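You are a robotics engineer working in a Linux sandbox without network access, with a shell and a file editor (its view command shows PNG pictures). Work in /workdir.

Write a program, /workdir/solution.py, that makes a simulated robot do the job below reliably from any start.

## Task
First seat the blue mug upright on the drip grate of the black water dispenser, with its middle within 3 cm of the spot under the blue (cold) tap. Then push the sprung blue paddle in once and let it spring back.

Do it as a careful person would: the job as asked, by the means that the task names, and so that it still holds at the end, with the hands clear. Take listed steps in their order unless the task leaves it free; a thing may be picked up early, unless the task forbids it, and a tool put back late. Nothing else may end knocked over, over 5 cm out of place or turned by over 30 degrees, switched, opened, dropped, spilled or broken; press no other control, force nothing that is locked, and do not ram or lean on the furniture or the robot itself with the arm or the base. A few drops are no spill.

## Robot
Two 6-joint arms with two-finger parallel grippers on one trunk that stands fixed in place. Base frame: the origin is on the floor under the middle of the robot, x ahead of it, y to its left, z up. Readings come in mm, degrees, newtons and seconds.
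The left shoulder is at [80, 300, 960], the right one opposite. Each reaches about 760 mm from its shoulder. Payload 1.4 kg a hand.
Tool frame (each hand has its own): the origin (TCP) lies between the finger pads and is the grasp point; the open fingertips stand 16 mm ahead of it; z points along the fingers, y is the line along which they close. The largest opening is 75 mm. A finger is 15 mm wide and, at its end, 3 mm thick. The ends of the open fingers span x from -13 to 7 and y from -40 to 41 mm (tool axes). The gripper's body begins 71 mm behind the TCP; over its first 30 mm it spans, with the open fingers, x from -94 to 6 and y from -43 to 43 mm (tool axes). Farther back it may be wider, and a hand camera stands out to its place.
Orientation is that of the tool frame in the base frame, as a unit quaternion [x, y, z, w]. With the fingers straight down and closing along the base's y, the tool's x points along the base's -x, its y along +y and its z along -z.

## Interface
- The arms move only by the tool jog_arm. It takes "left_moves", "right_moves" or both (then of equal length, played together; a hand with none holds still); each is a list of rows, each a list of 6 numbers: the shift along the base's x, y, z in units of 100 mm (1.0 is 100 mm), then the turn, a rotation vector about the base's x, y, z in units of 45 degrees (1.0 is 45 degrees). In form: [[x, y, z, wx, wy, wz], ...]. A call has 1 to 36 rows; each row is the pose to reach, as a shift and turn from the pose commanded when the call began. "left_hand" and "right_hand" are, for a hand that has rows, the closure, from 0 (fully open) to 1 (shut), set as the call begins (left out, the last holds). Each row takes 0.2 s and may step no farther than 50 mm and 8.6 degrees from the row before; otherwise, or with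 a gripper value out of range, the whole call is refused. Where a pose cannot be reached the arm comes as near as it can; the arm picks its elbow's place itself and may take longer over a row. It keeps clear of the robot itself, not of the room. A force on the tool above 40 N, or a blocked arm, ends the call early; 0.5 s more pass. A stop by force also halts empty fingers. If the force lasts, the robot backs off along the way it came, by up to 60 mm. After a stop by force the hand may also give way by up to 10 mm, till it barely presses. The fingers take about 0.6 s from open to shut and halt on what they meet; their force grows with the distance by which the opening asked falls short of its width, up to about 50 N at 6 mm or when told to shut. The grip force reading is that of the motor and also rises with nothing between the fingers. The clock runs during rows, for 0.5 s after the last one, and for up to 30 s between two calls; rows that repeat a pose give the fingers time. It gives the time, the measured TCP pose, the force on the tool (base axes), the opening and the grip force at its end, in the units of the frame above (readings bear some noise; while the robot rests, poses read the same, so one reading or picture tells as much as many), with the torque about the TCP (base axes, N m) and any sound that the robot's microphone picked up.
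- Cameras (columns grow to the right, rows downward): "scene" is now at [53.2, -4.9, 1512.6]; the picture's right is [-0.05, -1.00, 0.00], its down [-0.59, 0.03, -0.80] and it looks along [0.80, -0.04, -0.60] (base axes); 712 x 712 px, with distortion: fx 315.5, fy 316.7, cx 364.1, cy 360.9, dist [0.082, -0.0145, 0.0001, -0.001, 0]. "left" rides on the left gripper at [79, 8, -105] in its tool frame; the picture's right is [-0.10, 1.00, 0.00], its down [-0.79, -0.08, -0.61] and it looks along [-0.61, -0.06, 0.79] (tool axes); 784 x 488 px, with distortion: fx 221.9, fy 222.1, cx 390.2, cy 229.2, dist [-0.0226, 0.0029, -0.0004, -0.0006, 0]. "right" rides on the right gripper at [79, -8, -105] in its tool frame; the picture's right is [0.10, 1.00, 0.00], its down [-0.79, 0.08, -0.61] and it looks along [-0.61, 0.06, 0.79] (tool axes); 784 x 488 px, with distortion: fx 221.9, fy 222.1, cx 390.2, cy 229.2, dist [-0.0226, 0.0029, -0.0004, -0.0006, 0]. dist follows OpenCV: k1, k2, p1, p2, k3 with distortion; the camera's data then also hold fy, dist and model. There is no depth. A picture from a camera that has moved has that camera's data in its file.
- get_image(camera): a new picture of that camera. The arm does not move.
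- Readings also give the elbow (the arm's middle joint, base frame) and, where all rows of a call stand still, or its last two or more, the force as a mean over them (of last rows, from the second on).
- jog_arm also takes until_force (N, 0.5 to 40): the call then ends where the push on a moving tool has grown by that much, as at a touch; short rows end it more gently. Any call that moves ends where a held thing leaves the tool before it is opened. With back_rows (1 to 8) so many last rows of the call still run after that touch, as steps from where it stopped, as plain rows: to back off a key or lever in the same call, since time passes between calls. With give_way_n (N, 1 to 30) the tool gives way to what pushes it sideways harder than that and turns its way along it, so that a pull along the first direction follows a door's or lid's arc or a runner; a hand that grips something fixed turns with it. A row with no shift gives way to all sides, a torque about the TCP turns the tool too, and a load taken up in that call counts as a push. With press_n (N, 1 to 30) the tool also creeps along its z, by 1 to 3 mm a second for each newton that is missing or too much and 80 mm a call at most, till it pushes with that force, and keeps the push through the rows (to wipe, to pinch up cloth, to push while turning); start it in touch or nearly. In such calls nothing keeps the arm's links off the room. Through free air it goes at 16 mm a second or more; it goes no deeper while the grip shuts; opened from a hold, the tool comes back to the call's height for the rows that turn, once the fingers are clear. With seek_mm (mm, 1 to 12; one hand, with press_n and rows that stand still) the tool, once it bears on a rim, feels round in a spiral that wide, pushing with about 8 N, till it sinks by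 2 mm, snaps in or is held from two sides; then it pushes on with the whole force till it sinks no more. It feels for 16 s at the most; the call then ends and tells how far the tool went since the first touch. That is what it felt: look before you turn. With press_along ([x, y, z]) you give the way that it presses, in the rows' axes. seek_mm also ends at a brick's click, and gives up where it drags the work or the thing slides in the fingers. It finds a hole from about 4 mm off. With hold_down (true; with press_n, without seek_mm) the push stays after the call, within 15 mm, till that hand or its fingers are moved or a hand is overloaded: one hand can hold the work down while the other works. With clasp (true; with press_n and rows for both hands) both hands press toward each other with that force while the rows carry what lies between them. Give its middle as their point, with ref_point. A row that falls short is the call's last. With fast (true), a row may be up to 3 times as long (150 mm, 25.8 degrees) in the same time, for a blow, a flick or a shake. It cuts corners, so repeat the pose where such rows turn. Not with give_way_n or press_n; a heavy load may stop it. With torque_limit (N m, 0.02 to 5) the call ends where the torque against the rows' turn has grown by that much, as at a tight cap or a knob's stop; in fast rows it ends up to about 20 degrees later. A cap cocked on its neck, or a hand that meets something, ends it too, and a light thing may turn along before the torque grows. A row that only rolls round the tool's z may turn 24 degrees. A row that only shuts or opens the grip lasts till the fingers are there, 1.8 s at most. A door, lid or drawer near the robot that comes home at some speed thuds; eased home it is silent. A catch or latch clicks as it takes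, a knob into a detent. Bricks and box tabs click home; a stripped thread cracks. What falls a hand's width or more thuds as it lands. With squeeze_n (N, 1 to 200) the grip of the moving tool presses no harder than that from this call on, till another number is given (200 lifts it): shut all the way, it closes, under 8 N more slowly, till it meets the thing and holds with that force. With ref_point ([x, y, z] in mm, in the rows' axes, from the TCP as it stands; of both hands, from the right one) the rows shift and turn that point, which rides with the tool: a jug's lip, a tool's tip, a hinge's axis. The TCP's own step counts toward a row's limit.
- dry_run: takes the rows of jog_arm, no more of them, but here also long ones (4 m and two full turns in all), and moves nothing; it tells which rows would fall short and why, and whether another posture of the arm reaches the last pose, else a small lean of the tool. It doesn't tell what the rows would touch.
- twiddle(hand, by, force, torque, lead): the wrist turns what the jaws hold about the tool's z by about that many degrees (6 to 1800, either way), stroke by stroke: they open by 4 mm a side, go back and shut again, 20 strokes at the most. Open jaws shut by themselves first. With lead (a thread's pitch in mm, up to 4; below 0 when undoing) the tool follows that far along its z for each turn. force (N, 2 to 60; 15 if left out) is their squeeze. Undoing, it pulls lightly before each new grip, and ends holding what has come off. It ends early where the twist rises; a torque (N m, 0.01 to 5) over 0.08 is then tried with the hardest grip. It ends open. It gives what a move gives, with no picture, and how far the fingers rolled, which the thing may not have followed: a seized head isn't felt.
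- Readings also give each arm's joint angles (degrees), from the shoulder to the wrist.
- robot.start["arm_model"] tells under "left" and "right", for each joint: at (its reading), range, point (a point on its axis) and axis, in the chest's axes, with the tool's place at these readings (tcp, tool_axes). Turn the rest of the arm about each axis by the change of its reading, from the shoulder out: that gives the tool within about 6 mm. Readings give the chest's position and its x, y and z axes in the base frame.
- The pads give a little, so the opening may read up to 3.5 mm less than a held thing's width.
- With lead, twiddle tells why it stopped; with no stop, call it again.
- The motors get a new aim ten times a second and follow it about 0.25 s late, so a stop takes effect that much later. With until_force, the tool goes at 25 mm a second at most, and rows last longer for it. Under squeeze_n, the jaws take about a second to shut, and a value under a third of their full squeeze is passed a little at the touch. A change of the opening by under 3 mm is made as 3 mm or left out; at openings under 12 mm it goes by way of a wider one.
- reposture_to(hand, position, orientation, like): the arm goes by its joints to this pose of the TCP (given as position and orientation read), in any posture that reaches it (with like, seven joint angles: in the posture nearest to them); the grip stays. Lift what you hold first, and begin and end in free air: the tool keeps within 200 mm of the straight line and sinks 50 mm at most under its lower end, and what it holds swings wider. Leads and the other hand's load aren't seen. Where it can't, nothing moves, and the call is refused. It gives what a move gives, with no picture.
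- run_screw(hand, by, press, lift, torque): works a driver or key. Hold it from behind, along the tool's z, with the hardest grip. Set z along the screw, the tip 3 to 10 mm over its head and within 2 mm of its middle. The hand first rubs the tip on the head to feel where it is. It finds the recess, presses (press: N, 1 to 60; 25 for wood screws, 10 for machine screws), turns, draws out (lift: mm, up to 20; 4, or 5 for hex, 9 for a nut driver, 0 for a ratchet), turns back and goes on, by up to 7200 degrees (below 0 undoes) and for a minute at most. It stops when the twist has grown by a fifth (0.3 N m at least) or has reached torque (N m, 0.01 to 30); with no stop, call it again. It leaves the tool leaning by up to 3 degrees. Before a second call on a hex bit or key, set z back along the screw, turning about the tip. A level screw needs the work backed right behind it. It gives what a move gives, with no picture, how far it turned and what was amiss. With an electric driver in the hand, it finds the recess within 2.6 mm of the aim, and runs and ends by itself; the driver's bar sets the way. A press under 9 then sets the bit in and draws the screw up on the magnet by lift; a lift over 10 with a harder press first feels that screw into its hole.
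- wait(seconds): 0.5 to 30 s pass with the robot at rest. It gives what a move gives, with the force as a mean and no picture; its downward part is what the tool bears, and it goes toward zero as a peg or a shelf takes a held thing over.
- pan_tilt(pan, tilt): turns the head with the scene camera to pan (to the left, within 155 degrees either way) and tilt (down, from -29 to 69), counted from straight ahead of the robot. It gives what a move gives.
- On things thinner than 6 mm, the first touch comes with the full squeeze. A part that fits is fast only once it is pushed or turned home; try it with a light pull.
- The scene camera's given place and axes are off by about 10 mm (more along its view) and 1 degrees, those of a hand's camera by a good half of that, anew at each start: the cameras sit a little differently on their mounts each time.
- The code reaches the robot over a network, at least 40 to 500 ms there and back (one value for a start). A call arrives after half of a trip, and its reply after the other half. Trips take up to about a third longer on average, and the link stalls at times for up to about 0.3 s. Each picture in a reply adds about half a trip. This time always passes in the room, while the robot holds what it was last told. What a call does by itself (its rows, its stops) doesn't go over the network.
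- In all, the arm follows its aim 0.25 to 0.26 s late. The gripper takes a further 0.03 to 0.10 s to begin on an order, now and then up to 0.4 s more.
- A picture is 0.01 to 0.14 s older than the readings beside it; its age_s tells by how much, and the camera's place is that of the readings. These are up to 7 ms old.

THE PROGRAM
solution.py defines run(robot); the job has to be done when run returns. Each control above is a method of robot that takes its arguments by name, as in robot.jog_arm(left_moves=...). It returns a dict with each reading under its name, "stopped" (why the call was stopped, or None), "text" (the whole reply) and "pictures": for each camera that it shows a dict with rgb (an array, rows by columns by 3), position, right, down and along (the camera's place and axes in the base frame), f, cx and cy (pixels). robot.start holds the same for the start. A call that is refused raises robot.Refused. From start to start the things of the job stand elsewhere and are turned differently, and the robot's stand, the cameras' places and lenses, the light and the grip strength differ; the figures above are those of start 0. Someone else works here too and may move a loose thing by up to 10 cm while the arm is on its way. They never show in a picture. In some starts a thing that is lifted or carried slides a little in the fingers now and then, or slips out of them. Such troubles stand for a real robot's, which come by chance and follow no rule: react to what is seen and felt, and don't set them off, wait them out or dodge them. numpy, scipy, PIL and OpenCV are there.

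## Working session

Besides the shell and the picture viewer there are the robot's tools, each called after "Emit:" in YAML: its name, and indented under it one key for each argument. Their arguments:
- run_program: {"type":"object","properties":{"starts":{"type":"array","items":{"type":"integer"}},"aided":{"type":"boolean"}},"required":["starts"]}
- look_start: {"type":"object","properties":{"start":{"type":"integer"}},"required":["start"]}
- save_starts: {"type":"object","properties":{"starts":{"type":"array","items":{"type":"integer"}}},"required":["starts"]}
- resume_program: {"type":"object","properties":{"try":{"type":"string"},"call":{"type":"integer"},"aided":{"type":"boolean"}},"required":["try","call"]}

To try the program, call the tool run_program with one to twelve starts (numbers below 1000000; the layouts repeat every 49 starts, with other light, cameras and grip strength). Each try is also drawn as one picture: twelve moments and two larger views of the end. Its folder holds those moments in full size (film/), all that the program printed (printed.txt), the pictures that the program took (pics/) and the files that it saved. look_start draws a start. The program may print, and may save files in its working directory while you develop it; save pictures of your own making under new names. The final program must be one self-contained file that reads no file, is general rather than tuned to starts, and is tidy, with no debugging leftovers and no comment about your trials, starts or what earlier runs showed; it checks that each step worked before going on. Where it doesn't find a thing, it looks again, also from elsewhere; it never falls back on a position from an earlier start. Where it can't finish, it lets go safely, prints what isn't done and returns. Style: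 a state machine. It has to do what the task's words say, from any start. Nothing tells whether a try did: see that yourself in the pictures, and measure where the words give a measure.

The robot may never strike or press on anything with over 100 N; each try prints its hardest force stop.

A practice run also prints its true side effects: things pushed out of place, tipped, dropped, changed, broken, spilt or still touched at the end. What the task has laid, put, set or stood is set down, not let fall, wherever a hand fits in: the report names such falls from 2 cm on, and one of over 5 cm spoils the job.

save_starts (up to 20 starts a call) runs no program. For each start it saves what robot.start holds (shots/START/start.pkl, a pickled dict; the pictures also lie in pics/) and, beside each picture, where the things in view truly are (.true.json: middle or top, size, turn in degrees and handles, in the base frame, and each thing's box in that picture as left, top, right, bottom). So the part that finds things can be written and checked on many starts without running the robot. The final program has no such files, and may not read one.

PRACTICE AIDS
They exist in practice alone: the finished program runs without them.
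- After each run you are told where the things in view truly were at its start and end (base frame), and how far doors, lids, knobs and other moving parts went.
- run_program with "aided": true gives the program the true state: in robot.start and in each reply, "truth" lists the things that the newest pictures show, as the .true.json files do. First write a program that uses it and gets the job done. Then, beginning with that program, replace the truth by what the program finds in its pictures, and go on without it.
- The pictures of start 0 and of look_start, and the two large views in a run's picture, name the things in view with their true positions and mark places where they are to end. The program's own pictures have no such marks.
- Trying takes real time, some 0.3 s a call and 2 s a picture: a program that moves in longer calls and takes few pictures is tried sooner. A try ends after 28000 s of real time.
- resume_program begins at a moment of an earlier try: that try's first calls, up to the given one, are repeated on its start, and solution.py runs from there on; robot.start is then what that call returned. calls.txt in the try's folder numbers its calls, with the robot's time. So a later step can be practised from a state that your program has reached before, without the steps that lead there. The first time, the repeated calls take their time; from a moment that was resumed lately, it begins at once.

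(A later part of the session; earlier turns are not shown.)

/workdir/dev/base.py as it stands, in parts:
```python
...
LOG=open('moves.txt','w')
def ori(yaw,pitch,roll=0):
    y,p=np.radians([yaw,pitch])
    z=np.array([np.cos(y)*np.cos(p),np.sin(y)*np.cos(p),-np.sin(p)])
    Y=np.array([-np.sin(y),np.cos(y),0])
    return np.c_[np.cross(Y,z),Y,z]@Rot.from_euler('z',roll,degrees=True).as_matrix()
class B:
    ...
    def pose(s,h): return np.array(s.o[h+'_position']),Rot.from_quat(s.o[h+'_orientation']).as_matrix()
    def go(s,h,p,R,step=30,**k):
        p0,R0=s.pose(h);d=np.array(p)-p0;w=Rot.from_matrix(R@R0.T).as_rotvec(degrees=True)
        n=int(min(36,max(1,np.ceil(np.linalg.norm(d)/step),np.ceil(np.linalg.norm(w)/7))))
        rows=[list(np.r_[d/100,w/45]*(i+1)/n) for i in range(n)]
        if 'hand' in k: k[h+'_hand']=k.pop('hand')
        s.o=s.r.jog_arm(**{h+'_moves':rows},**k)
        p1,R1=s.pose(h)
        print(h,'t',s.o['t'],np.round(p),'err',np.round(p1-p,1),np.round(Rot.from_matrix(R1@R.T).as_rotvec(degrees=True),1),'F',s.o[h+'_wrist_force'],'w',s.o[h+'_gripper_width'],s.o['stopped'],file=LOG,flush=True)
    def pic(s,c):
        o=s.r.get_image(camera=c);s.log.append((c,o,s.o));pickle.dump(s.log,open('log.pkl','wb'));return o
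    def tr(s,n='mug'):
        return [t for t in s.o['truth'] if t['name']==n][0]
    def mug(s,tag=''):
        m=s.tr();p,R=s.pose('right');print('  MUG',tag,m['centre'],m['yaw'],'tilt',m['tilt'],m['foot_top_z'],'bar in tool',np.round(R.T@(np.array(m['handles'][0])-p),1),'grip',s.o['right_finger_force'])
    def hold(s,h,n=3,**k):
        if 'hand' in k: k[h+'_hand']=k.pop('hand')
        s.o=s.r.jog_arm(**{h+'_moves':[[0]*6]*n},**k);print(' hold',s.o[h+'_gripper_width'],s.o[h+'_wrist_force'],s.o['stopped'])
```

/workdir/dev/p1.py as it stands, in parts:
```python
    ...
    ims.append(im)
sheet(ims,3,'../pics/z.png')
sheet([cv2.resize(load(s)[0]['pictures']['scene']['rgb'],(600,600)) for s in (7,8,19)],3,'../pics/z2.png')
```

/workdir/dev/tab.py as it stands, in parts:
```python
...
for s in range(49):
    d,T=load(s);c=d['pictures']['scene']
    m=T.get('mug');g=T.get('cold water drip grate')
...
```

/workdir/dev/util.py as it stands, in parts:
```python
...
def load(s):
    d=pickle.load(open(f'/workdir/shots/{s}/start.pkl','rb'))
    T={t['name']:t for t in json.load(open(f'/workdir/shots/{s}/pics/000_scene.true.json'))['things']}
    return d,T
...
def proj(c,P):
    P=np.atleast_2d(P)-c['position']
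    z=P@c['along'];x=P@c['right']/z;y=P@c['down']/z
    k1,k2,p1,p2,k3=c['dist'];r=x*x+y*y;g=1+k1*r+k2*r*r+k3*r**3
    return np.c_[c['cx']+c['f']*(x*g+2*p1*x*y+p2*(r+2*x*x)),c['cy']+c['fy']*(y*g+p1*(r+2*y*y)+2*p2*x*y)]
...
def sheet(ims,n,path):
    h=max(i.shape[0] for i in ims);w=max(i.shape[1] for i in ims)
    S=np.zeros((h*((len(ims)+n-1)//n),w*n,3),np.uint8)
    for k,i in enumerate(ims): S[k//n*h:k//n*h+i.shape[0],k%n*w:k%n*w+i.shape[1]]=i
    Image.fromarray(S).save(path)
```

Emit:
run_program:
  starts: [47]
  aided: true

```text
start 47: the program ran to its end; ended at 60 s after 52 calls; force stops 0; side effects: none; picture: runs/006_start47/film.png
truly, at the start (base frame, mm): mug middle [506.0, -56.0, 967.0], turned -88.0 degrees; cold water drip grate top [646.0, 24.0, 959.0], turned -88.0 degrees; cold water paddle middle [592.0, 22.0, 1183.0], turned to -0.0 degrees (shut 0.0, open 9.0); cup lid middle [613.0, 357.0, 930.0], turned 100.0 degrees; cup lid middle [613.0, 357.0, 939.0], turned 24.0 degrees; cup lid middle [613.0, 357.0, 948.0], turned 137.0 degrees; cup lid middle [613.0, 357.0, 957.0], turned 83.0 degrees; cup lid middle [613.0, 357.0, 966.0], turned 169.0 degrees; cup lid middle [613.0, 357.0, 975.0], turned -157.0 degrees; cup lid middle [613.0, 357.0, 984.0], turned -57.0 degrees; cup lid middle [613.0, 357.0, 993.0], turned -157.0 degrees; cup lid middle [613.0, 357.0, 1001.0], turned -131.0 degrees; cup lid middle [613.0, 357.0, 1010.0], turned 130.0 degrees; cup lid middle [613.0, 357.0, 1019.0], turned -127.0 degrees; cup lid middle [613.0, 357.0, 1028.0], turned 102.0 degrees; cup lid middle [613.0, 357.0, 1037.0], turned 173.0 degrees
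truly, at the end (base frame, mm): mug middle [521.0, -50.0, 967.0], turned -59.0 degrees; cold water drip grate top [646.0, 24.0, 959.0], turned -88.0 degrees; cold water paddle middle [592.0, 22.0, 1183.0], turned to -0.0 degrees (shut 0.0, open 9.0); hot water paddle middle [587.0, 126.0, 1183.0], turned to -0.0 degrees (shut 0.0, open 9.0); coffee drawer middle [658.0, -246.0, 754.0], slid to 0.0 (shut 0.0, open 360.0); cup lid middle [613.0, 357.0, 1028.0], turned 102.0 degrees; cup lid middle [613.0, 357.0, 1019.0], turned -127.0 degrees; cup lid middle [613.0, 357.0, 1037.0], turned 173.0 degrees; cup lid middle [613.0, 357.0, 1010.0], turned 130.0 degrees; cup lid middle [613.0, 357.0, 1046.0], turned 60.0 degrees; cup lid middle [613.0, 357.0, 1001.0], turned -131.0 degrees; cup lid middle [613.0, 357.0, 1055.0], turned -166.0 degrees; cup lid middle [613.0, 357.0, 993.0], turned -157.0 degrees; cup lid middle [613.0, 357.0, 984.0], turned -57.0 degrees; cup lid middle [613.0, 357.0, 1073.0], turned -23.0 degrees; cup lid middle [613.0, 357.0, 975.0], turned -157.0 degrees
truly, parts that move: cold water paddle turns from 0 (shut) to 9 (open) degrees: -0 at the start, -0 to -0 on the way, -0 at the end; hot water paddle turns from 0 (shut) to 9 (open) degrees: -0 at the start, -0 to -0 on the way, -0 at the end; coffee drawer slides from 0 (shut) to 360 (open) mm: 0 at the start, 0 to 0 on the way, 0 at the end; hot water safety key slides from 0 (shut) to 3 (open) mm: -0 at the start, -0 to -0 on the way, -0 at the end; cup drawer slides from 0 (shut) to 360 (open) mm: 0 at the start, 0 to 0 on the way, 0 at the end
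 hold 34.1 [-3.3, -1.4, -0.2] None
  MUG in [509.0, -55.0, 967.0] -86.0 tilt 0 [919.0, 1014.0] bar in tool [-0.9 -1.9  7.9] grip 0.7
 hold 0.0 [-3.1, -1.6, -0.3] None
  MUG shut [519.0, -50.0, 967.0] -64.0 tilt 0 [919.0, 1014.0] bar in tool [-14.7 -16.6  32.1] grip 42.9
  MUG up [519.0, -50.0, 967.0] -64.0 tilt 0 [919.0, 1014.0] bar in tool [  3.9 -14.7  37. ] grip 43.1
  MUG turned [519.0, -50.0, 967.0] -64.0 tilt 0 [919.0, 1014.0] bar in tool [-40.7  35.2 123.3] grip 42.9
 hold 0.0 [-1.6, -5.4, -2.1] None
  MUG later [519.0, -50.0, 967.0] -64.0 tilt 0 [919.0, 1014.0] bar in tool [-40.7  35.2 123.3] grip 42.7
  MUG down [519.0, -50.0, 967.0] -64.0 tilt 0 [919.0, 1014.0] bar in tool [-59.3  34.8 110.4] grip 42.6
 hold 34.1 [0.4, -0.6, 1.5] None
  MUG open [519.0, -50.0, 967.0] -64.0 tilt 0 [919.0, 1014.0] bar in tool [-59.2  35.1 110.5] grip 0.0
  MUG back [519.0, -50.0, 967.0] -64.0 tilt 0 [919.0, 1014.0] bar in tool [-66.1  36.5 167.7] grip 0.0
  MUG in [521.0, -50.0, 967.0] -59.0 tilt 0 [919.0, 1014.0] bar in tool [  7.4 -11.   26.4] grip 0.1
 hold 0.0 [-1.0, 2.2, -0.4] None
  MUG shut [521.0, -50.0, 967.0] -59.0 tilt 0 [919.0, 1014.0] bar in tool [  7.3 -10.4  27.3] grip 43.1
  MUG up [521.0, -50.0, 967.0] -59.0 tilt 0 [919.0, 1014.0] bar in tool [  6.5 -10.   25.9] grip 42.9
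 hold 0.0 [-12.8, 5.8, -4.7] None
  MUG later [521.0, -50.0, 967.0] -59.0 tilt 0 [919.0, 1014.0] bar in tool [  6.5 -10.   25.9] grip 43.5
  MUG down [521.0, -50.0, 967.0] -59.0 tilt 0 [919.0, 1014.0] bar in tool [  3.2 -11.3  24.2] grip 43.5
 hold 34.1 [-11.8, 5.5, -4.5] None
  MUG open [521.0, -50.0, 967.0] -59.0 tilt 0 [919.0, 1014.0] bar in tool [  3.2 -10.9  24.1] grip 0.0
```

```bash
cd /workdir/dev; cat > show.py <<'E'
import sys
from util import *
run=glob.glob(f'/workdir/runs/{sys.argv[1]}*')[0]
L=pickle.load(open(run+'/log.pkl','rb'))
P=[o['pictures'][c] for c,o,r in L]
ims=[]
for i in map(int,sys.argv[2].split(',')):
    im=P[i]['rgb']
    im=im[::-1,::-1][130:488,180:600].copy() if L[i][0]!='scene' else im[200:558,150:570].copy()
    cv2.putText(im,f'{i} {L[i][0]}',(5,20),0,.6,(255,255,0),2);ims.append(im)
sheet(ims,4,'../pics/z.png')
E
python3 show.py 006 0,1,2,3,4,5,6,7,8,14,15,16; head -16 ../runs/006*/moves.txt
```

```text
left t 1.9 [ 310  250 1050] err [ 1.5 -0.7 -3.9] [-0.   0.7 -0.4] F [1.7, 0.1, -0.1] w 74.9 None
right t 3.7 [ 310 -250 1050] err [ 0.5  1.  -2.5] [0.1 0.5 0.3] F [0.0, -1.2, -2.1] w 74.9 None
left t 6.1 [ 440  130 1020] err [-5.1  2.7  3.5] [-0.4 -0.   0.5] F [-5.8, -0.8, -3.6] w 74.9 None
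right t 8.2 [ 447. -109. 1010.] err [-0.8 -2.2  5.7] [ 0.5 -0.5 -0.5] F [-3.7, -2.3, -1.4] w 74.9 None
right t 9.1 [ 447. -109. 1010.] err [ 0.1 -0.4  0.8] [ 0.  -0.2  0. ] F [0.5, -1.3, 1.8] w 74.9 None
right t 10.2 [ 473. -109.  995.] err [-4.6  0.  -6.5] [-0.8  0.7 -0. ] F [-4.4, -3.0, -2.3] w 74.9 None
right t 11.0 [ 473. -109.  995.] err [ 0.6 -0.6  0.3] [-0.4  0.1 -0.1] F [-4.3, -2.7, -0.1] w 74.9 None
right t 14.2 [ 497. -169. 1010.] err [2.2 2.  2.9] [-0.   0.2 -0. ] F [-9.1, 3.2, -3.5] w 74.9 None
right t 15.0 [ 497. -169. 1010.] err [1.9 0.9 0.2] [0.1 0.4 0.1] F [2.2, 1.0, 1.6] w 74.9 None
right t 16.9 [ 465. -152. 1010.] err [ 0.7 -1.4 -3.2] [0.4 0.5 0.6] F [3.9, 0.0, 0.1] w 74.9 None
right t 17.8 [ 465. -152. 1010.] err [ 0.1 -0.4 -2.2] [-0.1 -0.1 -0.4] F [6.8, -1.1, 0.7] w 74.9 None
right t 18.7 [ 484. -133.  995.] err [-4.  -0.1  3. ] [-0.1 -0.2  0.2] F [-2.4, -2.2, -0.6] w 74.9 None
right t 19.5 [ 484. -133.  995.] err [-1.5 -0.3 -0.5] [ 0.2  0.1 -0.2] F [-6.3, -1.6, -0.6] w 74.9 None
right t 22.6 [ 506. -111.  977.] err [-0.5 -1.   0.3] [ 0.1 -0.1 -0. ] F [-5.5, -2.5, -1.2] w 34.1 None
right t 23.4 [ 506. -111.  977.] err [ 0.9 -0.4  1.1] [ 0.1 -0.1  0. ] F [-5.4, -2.1, 0.0] w 34.1 None
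right t 26.8 [ 508. -109. 1000.] err [ 3.2  0.  -3.3] [ 0.2 -0.3  0.1] F [-3.5, -1.4, -1.3] w 0.0 None
```

View /workdir/pics/z.png

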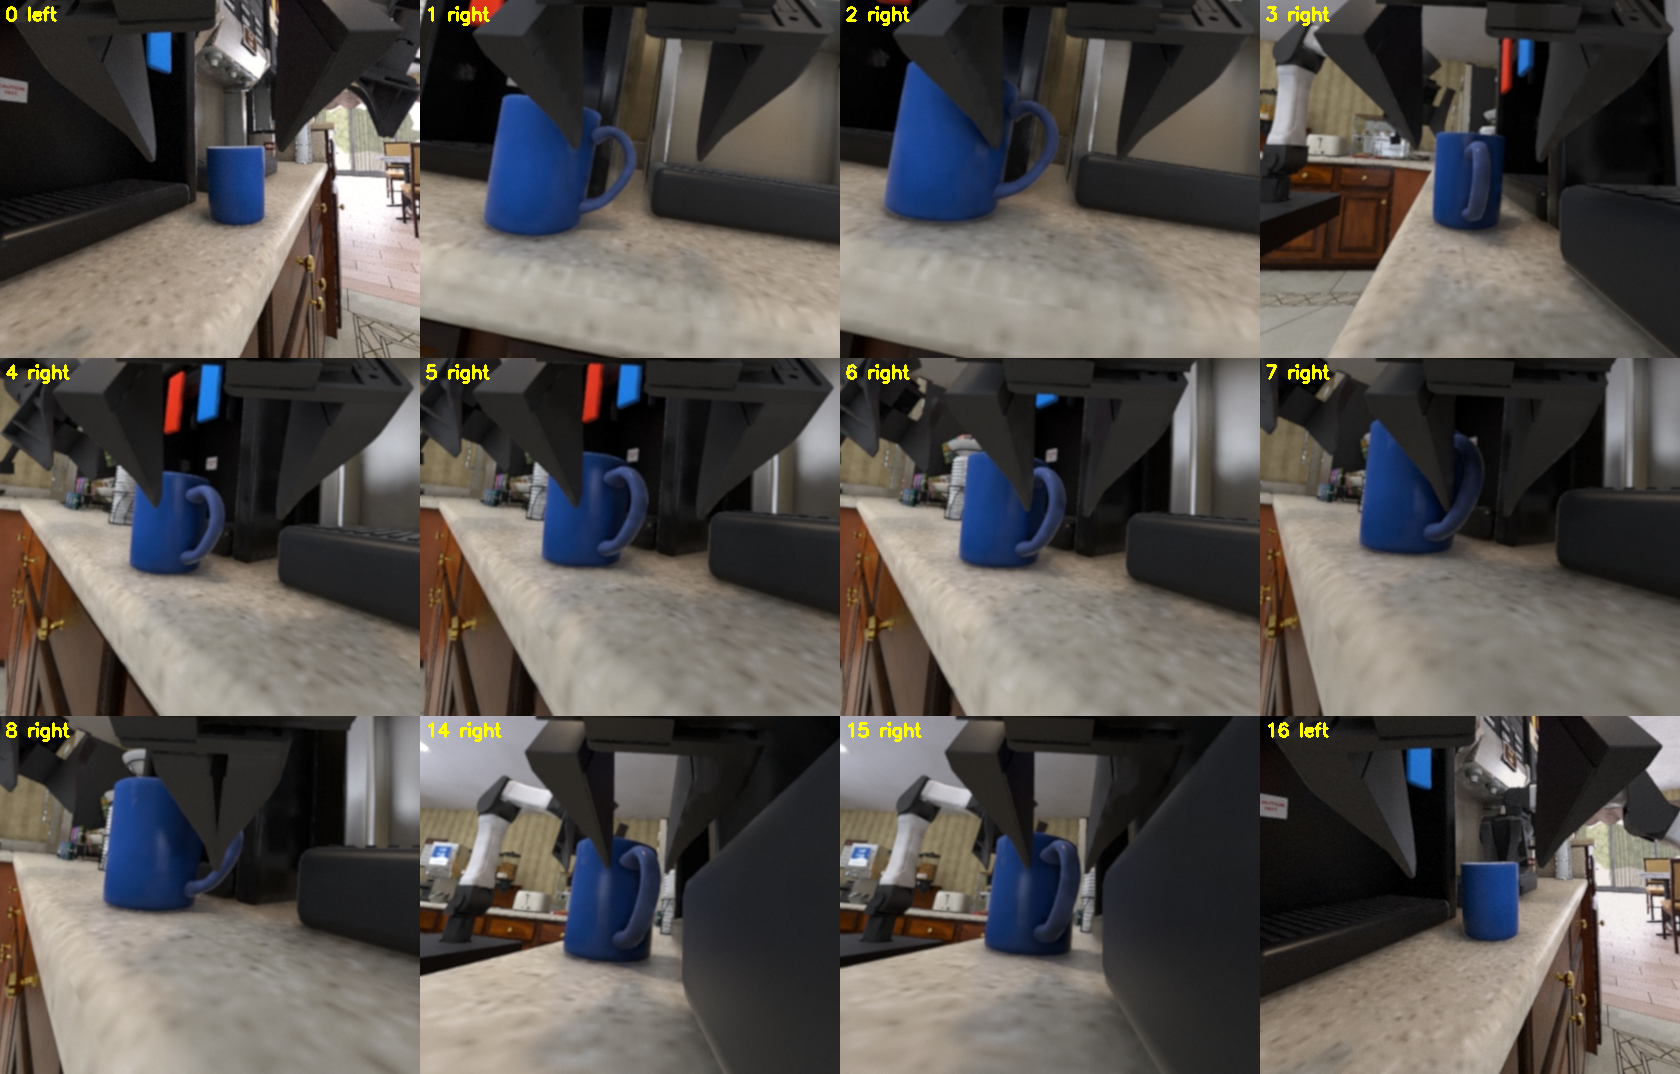

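```bash
cd /workdir; sed -i "s/;print(' hold',\(.*\))$/;print(' hold',\1,file=LOG)/; s/'grip',s.o\['right_finger_force'\]/'w',s.o['right_gripper_width']/" dev/base.py
cat >> dev/base.py <<'E'
    def path(s,h,poses,**k):
        p0,R0=s.pose(h)
        rows=[list(np.r_[(p-p0)/100,Rot.from_matrix(R@R0.T).as_rotvec(degrees=True)/45]) for p,R in poses]
        s.o=s.r.jog_arm(**{h+'_moves':rows},**k);print('path',s.o['stopped'],np.round(s.pose(h)[0]-poses[-1][0],1),file=LOG)
    def go2(s,h,p,R,**k): s.go(h,p,R,**k);s.go(h,p,R)
def u(a): return np.array([np.cos(np.radians(a)),np.sin(np.radians(a)),0])
E
cat dev/base.py > solution.py; cat >> solution.py <<'E'
def run(robot):
    b=B(robot);m=b.tr();H=np.array(m['handles'][0]);G=np.array(b.tr('cold water drip grate')['top'])
    phi,depth,dz={646:(45,0,0),641:(65,8,3),686:(85,12,8)}[int(G[0])]
    a=m['yaw'];C=H-72*u(a)
    b.go('left',[310,250,1050],ori(0,60));b.go('right',[310,-250,1050],ori(0,60))
    b.go('left',[400,130,1020],ori(-65,35))
    R=ori(a+180-phi,28);P=C+92*u(a+8)
    b.go2('right',P-60*R[:,2],R,hand=1);b.pic('right')
    b.go2('right',P,R,step=10);b.pic('right');b.mug('beside')
    poses=[]
    for k in np.linspace(0,1,25)[1:]:
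        ang=a+8-95*k
        poses.append((C+np.interp(k,[0,.12,1],[92,76,68])*u(ang),ori((a+180-phi)*(1-k)+k*(-10),28)))
    for j in range(4):
        b.path('right',poses[j*6:j*6+6]);b.mug('sweep')
        if j%2: b.pic('right')
    p,R=b.pose('right');b.go('right',p-50*R[:,2]-8*R[:,1],R,step=10);b.hold('right',hand=0);b.pic('right');b.pic('scene')
    m=b.tr();H=np.array(m['handles'][0]);R=ori(m['yaw']+180,18)
    if np.cos(np.radians(m['yaw']))>-.7: return
    H=H-depth*u(m['yaw'])+[0,0,dz]
    b.go2('right',H-50*R[:,2],R);b.pic('right')
    b.go2('right',H,R,step=10);b.pic('right');b.pic('left');b.mug('in')
    b.hold('right',5,hand=1);b.mug('shut')
    b.go('right',H+[0,0,40],R,step=10);b.pic('right');b.pic('left');b.mug('up')
    b.hold('right',30);b.mug('later')
    b.go('right',H+[0,0,2],R,step=5);b.mug('down')
    b.hold('right',hand=.55);b.mug('open')
    b.go('right',b.pose('right')[0]-60*R[:,2],R,step=10)
E
```

```text
(no output)
```

Emit:
run_program:
  starts: [47,16,13]
  aided: true

```text
start 47: the program ran to its end; ended at 45 s after 34 calls; force stops 0; side effects: none; picture: runs/007_start47/film.png
truly, at the start (base frame, mm): mug middle [506.0, -56.0, 967.0], turned -88.0 degrees; cold water drip grate top [646.0, 24.0, 959.0], turned -88.0 degrees; cold water paddle middle [592.0, 22.0, 1183.0], turned to -0.0 degrees (shut 0.0, open 9.0); cup lid middle [613.0, 357.0, 930.0], turned 100.0 degrees; cup lid middle [613.0, 357.0, 939.0], turned 24.0 degrees; cup lid middle [613.0, 357.0, 948.0], turned 137.0 degrees; cup lid middle [613.0, 357.0, 957.0], turned 83.0 degrees; cup lid middle [613.0, 357.0, 966.0], turned 169.0 degrees; cup lid middle [613.0, 357.0, 975.0], turned -157.0 degrees; cup lid middle [613.0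, 357.0, 984.0], turned -57.0 degrees; cup lid middle [613.0, 357.0, 993.0], turned -157.0 degrees; cup lid middle [613.0, 357.0, 1001.0], turned -131.0 degrees; cup lid middle [613.0, 357.0, 1010.0], turned 130.0 degrees; cup lid middle [613.0, 357.0, 1019.0], turned -127.0 degrees; cup lid middle [613.0, 357.0, 1028.0], turned 102.0 degrees; cup lid middle [613.0, 357.0, 1037.0], turned 173.0 degrees
truly, at the end (base frame, mm): mug middle [494.0, -15.0, 967.0], turned -140.0 degrees; cold water drip grate top [646.0, 24.0, 959.0], turned -88.0 degrees; cold water paddle middle [592.0, 22.0, 1183.0], turned to -0.0 degrees (shut 0.0, open 9.0); hot water paddle middle [587.0, 126.0, 1183.0], turned to -0.0 degrees (shut 0.0, open 9.0); cup lid middle [613.0, 357.0, 1019.0], turned -127.0 degrees; cup lid middle [613.0, 357.0, 1028.0], turned 102.0 degrees; cup lid middle [613.0, 357.0, 1010.0], turned 130.0 degrees; cup lid middle [613.0, 357.0, 1037.0], turned 173.0 degrees; cup lid middle [613.0, 357.0, 1001.0], turned -131.0 degrees; cup lid middle [613.0, 357.0, 1046.0], turned 60.0 degrees; cup lid middle [613.0, 357.0, 993.0], turned -157.0 degrees; cup lid middle [613.0, 357.0, 1055.0], turned -166.0 degrees; cup lid middle [613.0, 357.0, 984.0], turned -57.0 degrees; cup lid middle [613.0, 357.0, 1064.0], turned -170.0 degrees; cup lid middle [613.0, 357.0, 975.0], turned -157.0 degrees; cup lid middle [613.0, 357.0, 1073.0], turned -23.0 degrees
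truly, parts that move: cold water paddle turns from 0 (shut) to 9 (open) degrees: -0 at the start, -0 to -0 on the way, -0 at the end; hot water paddle turns from 0 (shut) to 9 (open) degrees: -0 at the start, -0 to -0 on the way, -0 at the end; coffee drawer slides from 0 (shut) to 360 (open) mm: 0 at the start, 0 to 0 on the way, 0 at the end
  MUG beside [506.0, -56.0, 967.0] -88.0 tilt 0 [919.0, 1014.0] bar in tool [ 0.7 24.6  4.3] w 0.0
  MUG sweep [500.0, -53.0, 967.0] -96.0 tilt 0 [919.0, 1014.0] bar in tool [-6.   4.7  2. ] w 0.0
  MUG sweep [488.0, -39.0, 967.0] -115.0 tilt 0 [919.0, 1014.0] bar in tool [-3.8  4.6  6.5] w 0.0
  MUG sweep [484.0, -27.0, 967.0] -129.0 tilt 0 [919.0, 1014.0] bar in tool [-3.2  4.3  9.3] w 0.0
  MUG sweep [491.0, -6.0, 967.0] -141.0 tilt 0 [919.0, 1014.0] bar in tool [-4.8  4.4 11.6] w 0.0
  MUG in [491.0, -6.0, 967.0] -142.0 tilt 0 [919.0, 1014.0] bar in tool [ 1.6 -0.4 -0.3] w 74.9
  MUG shut [492.0, -8.0, 968.0] -139.0 tilt 2 [918.0, 1018.0] bar in tool [ 1.2 -7.6 -1. ] w 13.8
  MUG up [486.0, -15.0, 971.0] -140.0 tilt 5 [918.0, 1023.0] bar in tool [ 1.6 -6.7 -0.7] w 13.8
  MUG later [486.0, -15.0, 971.0] -140.0 tilt 5 [918.0, 1023.0] bar in tool [ 1.6 -6.7 -0.7] w 13.8
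  MUG down [492.0, -13.0, 970.0] -140.0 tilt 3 [921.0, 1020.0] bar in tool [ 2.8 -6.7  0.1] w 13.8
  MUG open [494.0, -15.0, 967.0] -140.0 tilt 0 [919.0, 1014.0] bar in tool [23.5 -7.7 -3.6] w 33.8

start 16: the program ran to its end; ended at 45 s after 34 calls; force stops 0; side effects: none; picture: runs/007_start16/film.png
truly, at the start (base frame, mm): mug middle [523.0, -77.0, 966.0], turned -90.0 degrees; cold water drip grate top [641.0, -22.0, 959.0], turned -90.0 degrees; cold water paddle middle [587.0, -22.0, 1182.0], turned to -0.0 degrees (shut 0.0, open 9.0); cup lid middle [625.0, 312.0, 930.0], turned 97.0 degrees; cup lid middle [625.0, 312.0, 938.0], turned 22.0 degrees; cup lid middle [625.0, 312.0, 947.0], turned 134.0 degrees; cup lid middle [625.0, 312.0, 956.0], turned 80.0 degrees; cup lid middle [625.0, 312.0, 965.0], turned 166.0 degrees; cup lid middle [625.0, 312.0, 974.0], turned -160.0 degrees; cup lid middle [625.0, 312.0, 983.0], turned -60.0 degrees; cup lid middle [625.0, 312.0, 992.0], turned -159.0 degrees; cup lid middle [625.0, 312.0, 1001.0], turned -134.0 degrees; cup lid middle [625.0, 312.0, 1010.0], turned 127.0 degrees; cup lid middle [625.0, 312.0, 1019.0], turned -130.0 degrees; cup lid middle [625.0, 312.0, 1027.0], turned 99.0 degrees; cup lid middle [625.0, 312.0, 1036.0], turned 170.0 degrees
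truly, at the end (base frame, mm): mug middle [504.0, -29.0, 966.0], turned -151.0 degrees; cold water drip grate top [641.0, -22.0, 959.0], turned -90.0 degrees; cold water paddle middle [587.0, -22.0, 1182.0], turned to -0.0 degrees (shut 0.0, open 9.0); hot water paddle middle [587.0, 82.0, 1182.0], turned to -0.0 degrees (shut 0.0, open 9.0); cup lid middle [625.0, 312.0, 1027.0], turned 99.0 degrees; cup lid middle [625.0, 312.0, 1036.0], turned 170.0 degrees; cup lid middle [625.0, 312.0, 1019.0], turned -130.0 degrees; cup lid middle [625.0, 312.0, 1010.0], turned 127.0 degrees; cup lid middle [625.0, 312.0, 1045.0], turned 57.0 degrees; cup lid middle [625.0, 312.0, 1001.0], turned -134.0 degrees; cup lid middle [625.0, 312.0, 1054.0], turned -169.0 degrees; cup lid middle [625.0, 312.0, 992.0], turned -159.0 degrees; cup lid middle [625.0, 312.0, 1063.0], turned -173.0 degrees; cup lid middle [625.0, 312.0, 983.0], turned -60.0 degrees; cup lid middle [625.0, 312.0, 1072.0], turned -26.0 degrees; cup lid middle [625.0, 312.0, 974.0], turned -160.0 degrees
truly, parts that move: cold water paddle turns from 0 (shut) to 9 (open) degrees: -0 at the start, -0 to -0 on the way, -0 at the end; hot water paddle turns from 0 (shut) to 9 (open) degrees: -0 at the start, -0 to -0 on the way, -0 at the end; coffee drawer slides from 0 (shut) to 360 (open) mm: 0 at the start, 0 to 0 on the way, 0 at the end
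  MUG beside [523.0, -77.0, 966.0] -90.0 tilt 0 [919.0, 1014.0] bar in tool [ 3.8 22.2 -4. ] w 0.0
  MUG sweep [517.0, -74.0, 966.0] -100.0 tilt 0 [919.0, 1014.0] bar in tool [-4.3  8.4  0.7] w 0.0
  MUG sweep [505.0, -59.0, 966.0] -119.0 tilt 0 [919.0, 1014.0] bar in tool [-2.2  8.   3.4] w 0.0
  MUG sweep [500.0, -48.0, 966.0] -135.0 tilt 0 [919.0, 1014.0] bar in tool [-2.2  6.7  6.3] w 0.0
  MUG sweep [509.0, -27.0, 966.0] -147.0 tilt 0 [919.0, 1014.0] bar in tool [-1.2  7.2  7.4] w 0.0
  MUG in [508.0, -26.0, 966.0] -149.0 tilt 0 [919.0, 1014.0] bar in tool [ 5.5 -0.  -7.2] w 75.0
  MUG shut [508.0, -26.0, 966.0] -150.0 tilt 0 [919.0, 1014.0] bar in tool [ 8.4  0.4 -7.7] w 12.5
  MUG up [500.0, -31.0, 970.0] -150.0 tilt 5 [918.0, 1023.0] bar in tool [ 9.6  0.6 -7.7] w 12.5
  MUG later [500.0, -31.0, 970.0] -150.0 tilt 5 [918.0, 1023.0] bar in tool [ 9.4  0.4 -7.7] w 12.5
  MUG down [504.0, -29.0, 968.0] -150.0 tilt 2 [918.0, 1017.0] bar in tool [ 9.5  0.1 -8.4] w 12.5
  MUG open [504.0, -29.0, 966.0] -151.0 tilt 0 [919.0, 1014.0] bar in tool [ 24.3   1.1 -10.8] w 33.4

start 13: the program ran to its end; ended at 24 s after 19 calls; force stops 0; side effects: none; picture: runs/007_start13/film.png
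truly, at the start (base frame, mm): mug middle [504.0, -119.0, 963.0], turned -95.0 degrees; cold water drip grate top [686.0, -21.0, 956.0], turned -95.0 degrees; cold water paddle middle [632.0, -16.0, 1179.0], turned to -0.0 degrees (shut 0.0, open 9.0); cup lid middle [699.0, 314.0, 927.0], turned 92.0 degrees; cup lid middle [699.0, 314.0, 936.0], turned 16.0 degrees; cup lid middle [699.0, 314.0, 945.0], turned 129.0 degrees; cup lid middle [699.0, 314.0, 953.0], turned 75.0 degrees; cup lid middle [699.0, 314.0, 962.0], turned 161.0 degrees; cup lid middle [699.0, 314.0, 971.0], turned -165.0 degrees; cup lid middle [699.0, 314.0, 980.0], turned -65.0 degrees; cup lid middle [699.0, 314.0, 989.0], turned -164.0 degrees; cup lid middle [699.0, 314.0, 998.0], turned -139.0 degrees; cup lid middle [699.0, 314.0, 1007.0], turned 122.0 degrees; cup lid middle [699.0, 314.0, 1016.0], turned -135.0 degrees; cup lid middle [699.0, 314.0, 1025.0], turned 94.0 degrees; cup lid middle [699.0, 314.0, 1034.0], turned 165.0 degrees
truly, at the end (base frame, mm): mug middle [488.0, -91.0, 963.0], turned -132.0 degrees; cold water drip grate top [686.0, -21.0, 956.0], turned -95.0 degrees; cold water paddle middle [632.0, -16.0, 1179.0], turned to -0.0 degrees (shut 0.0, open 9.0); hot water paddle middle [642.0, 88.0, 1179.0], turned to -0.0 degrees (shut 0.0, open 9.0); hot water safety key middle [637.0, 88.0, 1278.0], slid to -0.0 (shut 0.0, open 3.0); cup lid middle [699.0, 314.0, 1025.0], turned 94.0 degrees; cup lid middle [699.0, 314.0, 1016.0], turned -135.0 degrees; cup lid middle [699.0, 314.0, 1034.0], turned 165.0 degrees; cup lid middle [699.0, 314.0, 1007.0], turned 122.0 degrees; cup lid middle [699.0, 314.0, 1042.0], turned 52.0 degrees; cup lid middle [699.0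, 314.0, 998.0], turned -139.0 degrees; cup lid middle [699.0, 314.0, 1051.0], turned -174.0 degrees; cup lid middle [699.0, 314.0, 989.0], turned -164.0 degrees; cup lid middle [699.0, 314.0, 1060.0], turned -178.0 degrees; cup lid middle [699.0, 314.0, 980.0], turned -65.0 degrees; cup lid middle [699.0, 314.0, 1069.0], turned -31.0 degrees
truly, parts that move: cold water paddle turns from 0 (shut) to 9 (open) degrees: -0 at the start, -0 to -0 on the way, -0 at the end; coffee drawer slides from 0 (shut) to 360 (open) mm: 0 at the start, 0 to 0 on the way, 0 at the end; hot water paddle turns from 0 (shut) to 9 (open) degrees: -0 at the start, -0 to -0 on the way, -0 at the end; hot water safety key slides from 0 (shut) to 3 (open) mm: -0 at the start, -0 to -0 on the way, -0 at the end
  MUG beside [504.0, -119.0, 963.0] -95.0 tilt 0 [916.0, 1011.0] bar in tool [  7.9  18.8 -10.2] w 0.0
  MUG sweep [498.0, -115.0, 963.0] -104.0 tilt 0 [916.0, 1011.0] bar in tool [-0.8  8.9 -0.6] w 0.0
  MUG sweep [489.0, -99.0, 963.0] -124.0 tilt 0 [916.0, 1011.0] bar in tool [-2.5  9.2  4.8] w 0.0
  MUG sweep [488.0, -91.0, 963.0] -132.0 tilt 0 [916.0, 1011.0] bar in tool [-9.  -5.3 17.4] w 0.0
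  MUG sweep [488.0, -91.0, 963.0] -132.0 tilt 0 [916.0, 1011.0] bar in tool [ -9.7 -30.6  18.2] w 0.0
```

```bash
cd /workdir; tail -n 18 runs/007_start16/moves.txt | cut -c1-140; tail -n 6 runs/007_start47/moves.txt| cut -c1-140; cd dev; python3 show.py 007_start16 1,2,3,4,6,7,9,10
```

```text
right t 11.4 [ 536. -150.  974.] err [-2.3 -4.3 -5.5] [-0.3  0.8  0.5] F [-3.9, -1.6, -0.6] w 0.0 None
right t 12.3 [ 536. -150.  974.] err [1.3 1.2 1.6] [-0.1 -0.4 -0.2] F [-5.1, -1.7, -1.0] w 0.0 None
path None [ 5.  -4.8 -3.4]
path None [-0.8  0.5 -0.3]
path None [-4.9 -2.   1.1]
path None [0.7 0.7 2.4]
right t 21.8 [ 411.  -62. 1000.] err [ 3.6  8.6 -2.2] [ 1.  -0.2  0.5] F [3.1, 2.3, 0.6] w 0.0 None
 hold 75.0 [0.2, -0.1, -1.4] None
right t 25.8 [428. -73. 992.] err [0.8 3.  2.5] [0.6 0.8 0. ] F [1.9, 3.1, 0.3] w 75.0 None
right t 26.6 [428. -73. 992.] err [-0.3  0.9  0.2] [0.1 0.  0.2] F [3.4, 3.6, -0.2] w 75.0 None
right t 28.4 [469. -49. 977.] err [-4.1 -2.4  0.6] [ 0.2 -0.1 -0.1] F [-3.8, -1.8, 0.8] w 75.0 None
right t 29.2 [469. -49. 977.] err [0.4 0.3 0. ] [ 0.2 -0.2 -0. ] F [-4.4, -2.4, -0.6] w 75.0 None
 hold 12.5 [-2.7, -1.2, 0.1] None
right t 33.2 [ 469.  -49. 1017.] err [ -5.4  -4.  -28.1] [-2.5  3.7  0.1] F [-0.2, 1.2, -6.7] w 12.5 None
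 hold 12.5 [0.3, 0.9, -5.8] None
right t 41.4 [469. -49. 979.] err [-1.4 -1.5  4.3] [-0.7  0.7  0.1] F [-1.3, -0.7, -0.6] w 12.5 None
 hold 33.4 [-0.3, 0.1, -0.5] None
right t 44.6 [ 423.  -76. 1013.] err [ 8.   2.6 13.1] [ 1.2 -2.7 -0.3] F [3.3, 2.3, -1.4] w 33.4 None
 hold 13.8 [-2.9, -2.5, 0.4] None
right t 33.5 [ 448.  -39. 1015.] err [ -6.1  -4.  -30.7] [-2.6  4.3 -0.1] F [1.3, -0.7, -5.0] w 13.8 None
 hold 13.8 [1.1, -0.6, -5.5] None
right t 41.6 [448. -39. 977.] err [-0.4 -2.2  3.6] [-0.8  0.4 -0.6] F [0.3, -0.2, -0.4] w 13.8 None
 hold 33.8 [-0.3, -0.9, -1.5] None
right t 45.0 [ 410.  -72. 1015.] err [ 3.7  3.6 12.4] [ 1.3 -1.8 -0.2] F [4.5, 2.8, 0.6] w 33.8 None
```

View /workdir/pics/z.png

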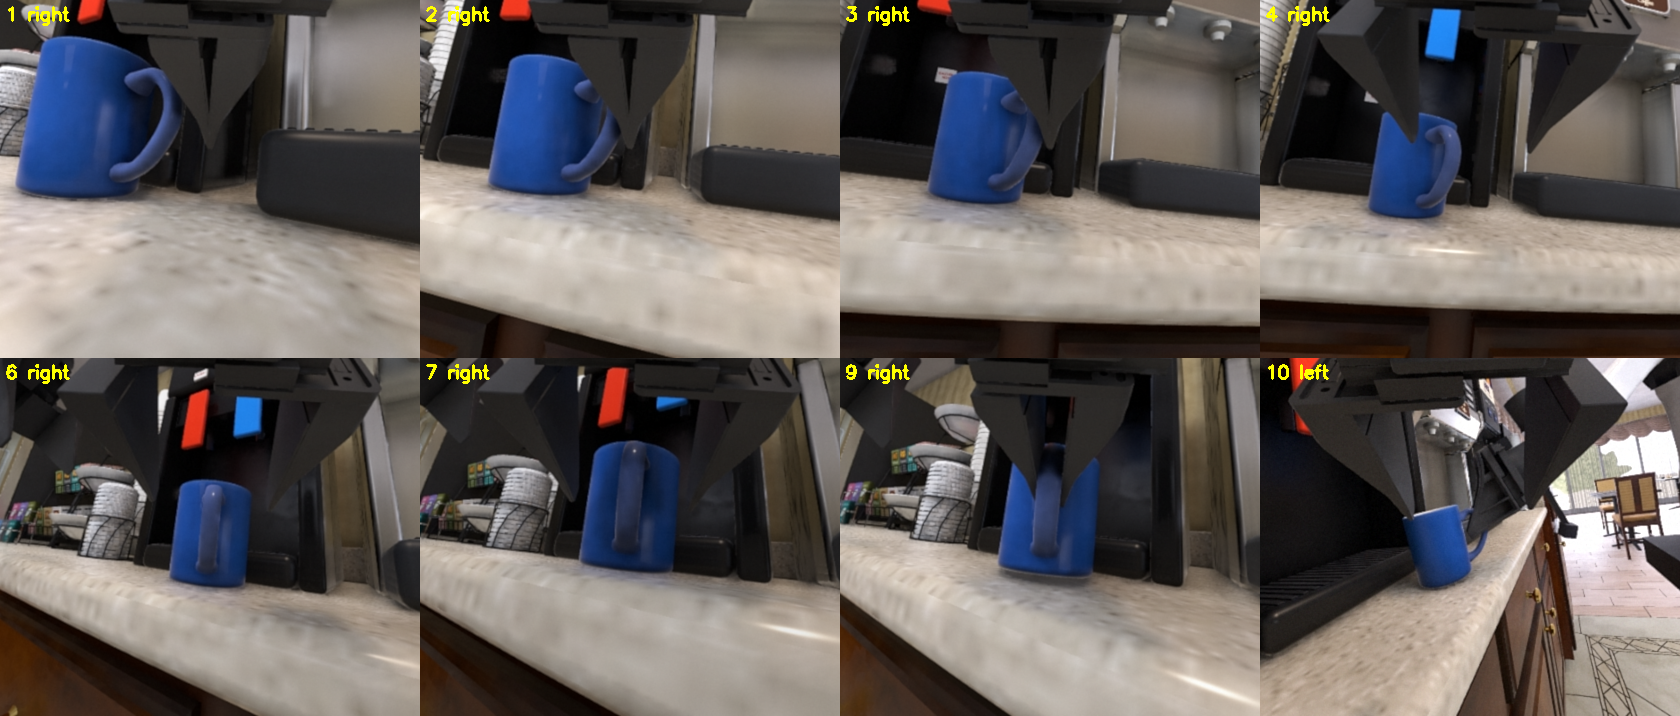

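```bash
cd /workdir/dev; cat > p2.py <<'E'
from util import *
from scipy.spatial.transform import Rotation as Rot
ims=[]
for s in [0,1,2,3,5,7,8,14,19,23,25,41]:
  d,T=load(s)
  for h in('left','right'):
    c=d['pictures'][h];R=Rot.from_quat(d[h+'_orientation']).as_matrix();p=np.array(d[h+'_position'])
    if s<3:print(np.round(R.T@(c['position']-p),1),np.round(R.T@c['along'],3),c['f'],c['cx'],c['cy'],c['dist'])
    im=(255*(c['rgb']/255)**.7).astype(np.uint8)
    for q in proj(c,[p+R@[x,y,16] for x in(7,-3) for y in(-37.5,37.5)]): cv2.circle(im,tuple(np.round(q).astype(int)),2,(0,255,0),-1)
    ims.append(im[170:370,210:620])
sheet(ims,4,'../pics/z.png')
E
python3 p2.py
```

```text
[  80.4    7.8 -104.3] [-0.609 -0.062  0.791] 221.9 390.2 229.2 [-0.0226  0.0029 -0.0004 -0.0006  0.    ]
[  79.    -8.2 -103.9] [-0.608  0.059  0.792] 221.9 390.2 229.2 [-0.0226  0.0029 -0.0004 -0.0006  0.    ]
[  80.1    7.7 -104.3] [-0.609 -0.061  0.791] 221.9 390.2 229.2 [-0.0226  0.0029 -0.0004 -0.0006  0.    ]
[  79.4   -7.9 -103.7] [-0.61  0.06  0.79] 221.9 390.2 229.2 [-0.0226  0.0029 -0.0004 -0.0006  0.    ]
[  80.2    7.9 -104.2] [-0.61  -0.061  0.79 ] 221.9 390.2 229.2 [-0.0226  0.0029 -0.0004 -0.0006  0.    ]
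[  79.6   -8.2 -103.6] [-0.61   0.058  0.79 ] 221.9 390.2 229.2 [-0.0226  0.0029 -0.0004 -0.0006  0.    ]
```

View /workdir/pics/z.png

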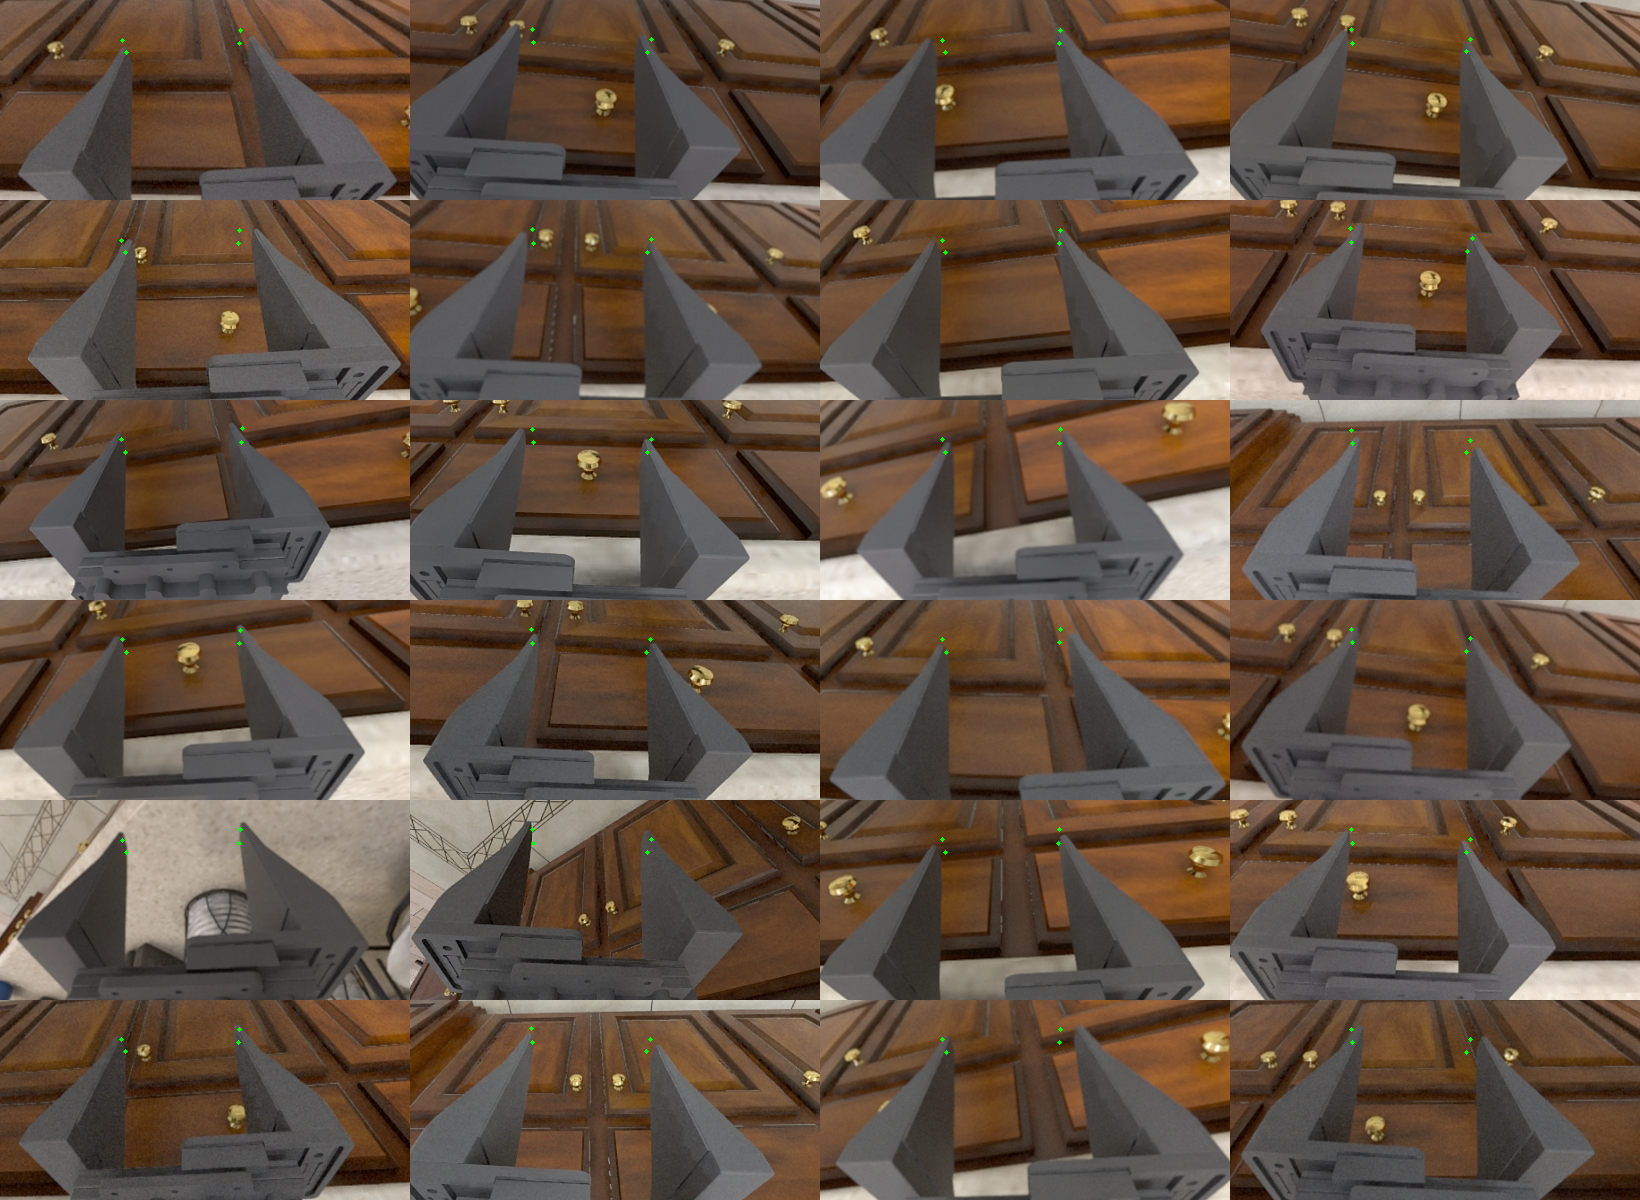

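```bash
cd /workdir/dev; cat > fing.py <<'E'
from util import *
from scipy.spatial.transform import Rotation as Rot
from scipy.optimize import least_squares
from scipy import ndimage as ni
D=[]
for s in range(49):
  d,T=load(s)
  for h in('left','right'):
    if s==19 and h=='left':continue
    c=d['pictures'][h];R=Rot.from_quat(d[h+'_orientation']).as_matrix();p=np.array(d[h+'_position'])
    c=dict(c);c['position']=R.T@(c['position']-p)
    for k in('right','down','along'):c[k]=R.T@c[k]
    f=cv2.GaussianBlur(c['rgb'].astype(np.float32),(0,0),.8)
    g=np.median(f[440:480,370:410].reshape(-1,3),0);f=f/g
    ch=(f[...,0]-f[...,2])/(f[...,0]+f[...,2]+.1)
    m=ni.binary_opening((ch<.17)&(f[...,1]<1.8),iterations=1);m[:170]=0
    L,n=ni.label(m);m=L==L[450,390]
    E={}
    for sg,sl in((-1,slice(150,395)),(1,slice(395,660))):
        mm=np.zeros_like(m);mm[:,sl]=m[:,sl]
        ys=np.nonzero(mm.any(1))[0];t=ys[0]
        rows=np.arange(t+3,t+85,3);a=[np.nonzero(mm[r])[0] for r in rows]
        lo=np.c_[[x[0]-.5 for x in a],rows];hi=np.c_[[x[-1]+.5 for x in a],rows]
        yy,xx=np.nonzero(mm[:t+160]);e=(xx*sg).max();cor=[(e+.5)*sg,yy[xx*sg==e].mean()]
        E[sg]=dict(tip=[np.nonzero(mm[t])[0].mean(),t-.5],out=lo if sg<0 else hi,inn=hi if sg<0 else lo,cor=cor)
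    D.append((c,E))
def cam(c,x):
    c=dict(c);Q=Rot.from_rotvec(x[3:],degrees=True).as_matrix();c['position']=c['position']+x[:3]
    for k in('right','down','along'):c[k]=Q@c[k]
    return c
def model(m):
    tip=[m[0],m[1],16];out=np.array([[m[0],m[2],16],[m[3],m[4],-5],[m[5],m[6],-30],[m[7],m[8],-50],m[9:12]]);inn=np.array([[m[0],37.5,16],[-13,37.5,10],[-80,m[12],-55]])
    return np.array(tip),out,inn,np.array(m[9:12])
def res(m,x,c,E):
    tip,out,inn,cor=model(m);c=cam(c,x);r=[]
    for sg in(-1,1):
        S=np.array([1,sg,1]);e=E[sg]
        r+=[proj(c,tip*S)[0]-e['tip'],proj(c,cor*S)[0]-e['cor']]
        for P,k in((out,'out'),(inn,'inn')):
            q=proj(c,P*S);r.append(.5*(np.interp(e[k][:,1],q[:,1],q[:,0])-e[k][:,0]))
    return np.concatenate(r)
m0=np.array([6,38.5,40,5,45,3,55,1,60,0,63,-65,38.5]);m=m0.copy();X=np.zeros((len(D),6));sg=np.array([5,5,5,.5,.5,.5])
rb=lambda r:np.sign(r)*np.sqrt(np.log1p(r*r))
for i,(c,E) in enumerate(D): X[i]=least_squares(lambda x:np.r_[res(m,x,c,E),x/sg],X[i],loss='soft_l1').x
from scipy.sparse import lil_matrix
n=len(res(m,X[0],*D[0]))+6;N=len(D)
S=lil_matrix((n*N+13,13+6*N));S[:,:13]=1
for i in range(N):S[i*n:(i+1)*n,13+6*i:19+6*i]=1
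F=lambda v:np.concatenate([np.r_[rb(res(v[:13],v[13+6*i:19+6*i],*D[i])),v[13+6*i:19+6*i]/sg*.5] for i in range(N)]+[(v[:13]-m0)/10])
r=least_squares(F,np.r_[m,X.ravel()],jac_sparsity=S,x_scale='jac',max_nfev=60);m=r.x[:13];X=r.x[13:].reshape(-1,6)
np.set_printoptions(precision=1,suppress=True)
print(model(m),X.mean(0),X.std(0),abs(X).max(0),np.median(abs(r.fun)))
R=np.array([res(m,X[i],*D[i]) for i in range(N)]);print(np.median(R,0))
pickle.dump(X,open('mounts.pkl','wb'))
E
time python3 fing.py
```

```text
(array([ 1.2, 39.6, 16. ]), array([[  1.2,  40.9,  16. ],
       [ -1.8,  46.7,  -5. ],
       [ -1.4,  56.3, -30. ],
       [  0.5,  62.5, -50. ],
       [-14. ,  72. , -61.7]]), array([[  1.2,  37.5,  16. ],
       [-13. ,  37.5,  10. ],
       [-80. ,  43.8, -55. ]]), array([-14. ,  72. , -61.7])) [-4.5  0.4 -0.  -0.1 -0.1  0.1] [4.7 3.7 7.2 0.5 0.4 0.3] [20.5  8.7 18.8  1.1  1.   0.9] 0.23282818107047673
[-0.1  0.1 -0.3  2.3 -0.2 -0.1 -0.1  0.   0.   0.1  0.1  0.1  0.  -0.1
 -0.1 -0.2 -0.1 -0.1 -0.1  0.  -0.  -0.   0.   0.   0.   0.1  0.1  0.
  0.  -0.  -0.   0.   0.3  0.1 -0.  -0.2 -0.2 -0.   0.2  0.3  0.2  0.1
  0.1  0.  -0.  -0.  -0.1 -0.  -0.   0.  -0.  -0.  -0.  -0.1  0.   0.
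  0.1  0.   0.  -0.   0.  -0.  -0.1  2.3  0.1 -0.  -0.  -0.1 -0.2 -0.1
 -0.2 -0.1  0.1  0.1  0.1  0.1  0.1  0.  -0.  -0.   0.   0.   0.1  0.
  0.  -0.   0.   0.   0.   0.   0.   0.  -0.2  0.   0.1  0.2  0.3  0.1
 -0.1 -0.2 -0.1 -0.1 -0.   0.   0.   0.   0.1  0.1  0.1  0.  -0.  -0.1
 -0.  -0.1 -0.  -0.1 -0.  -0.1 -0.  -0. ]
real	0m22.524s
user	0m27.236s
sys	0m0.456s
```

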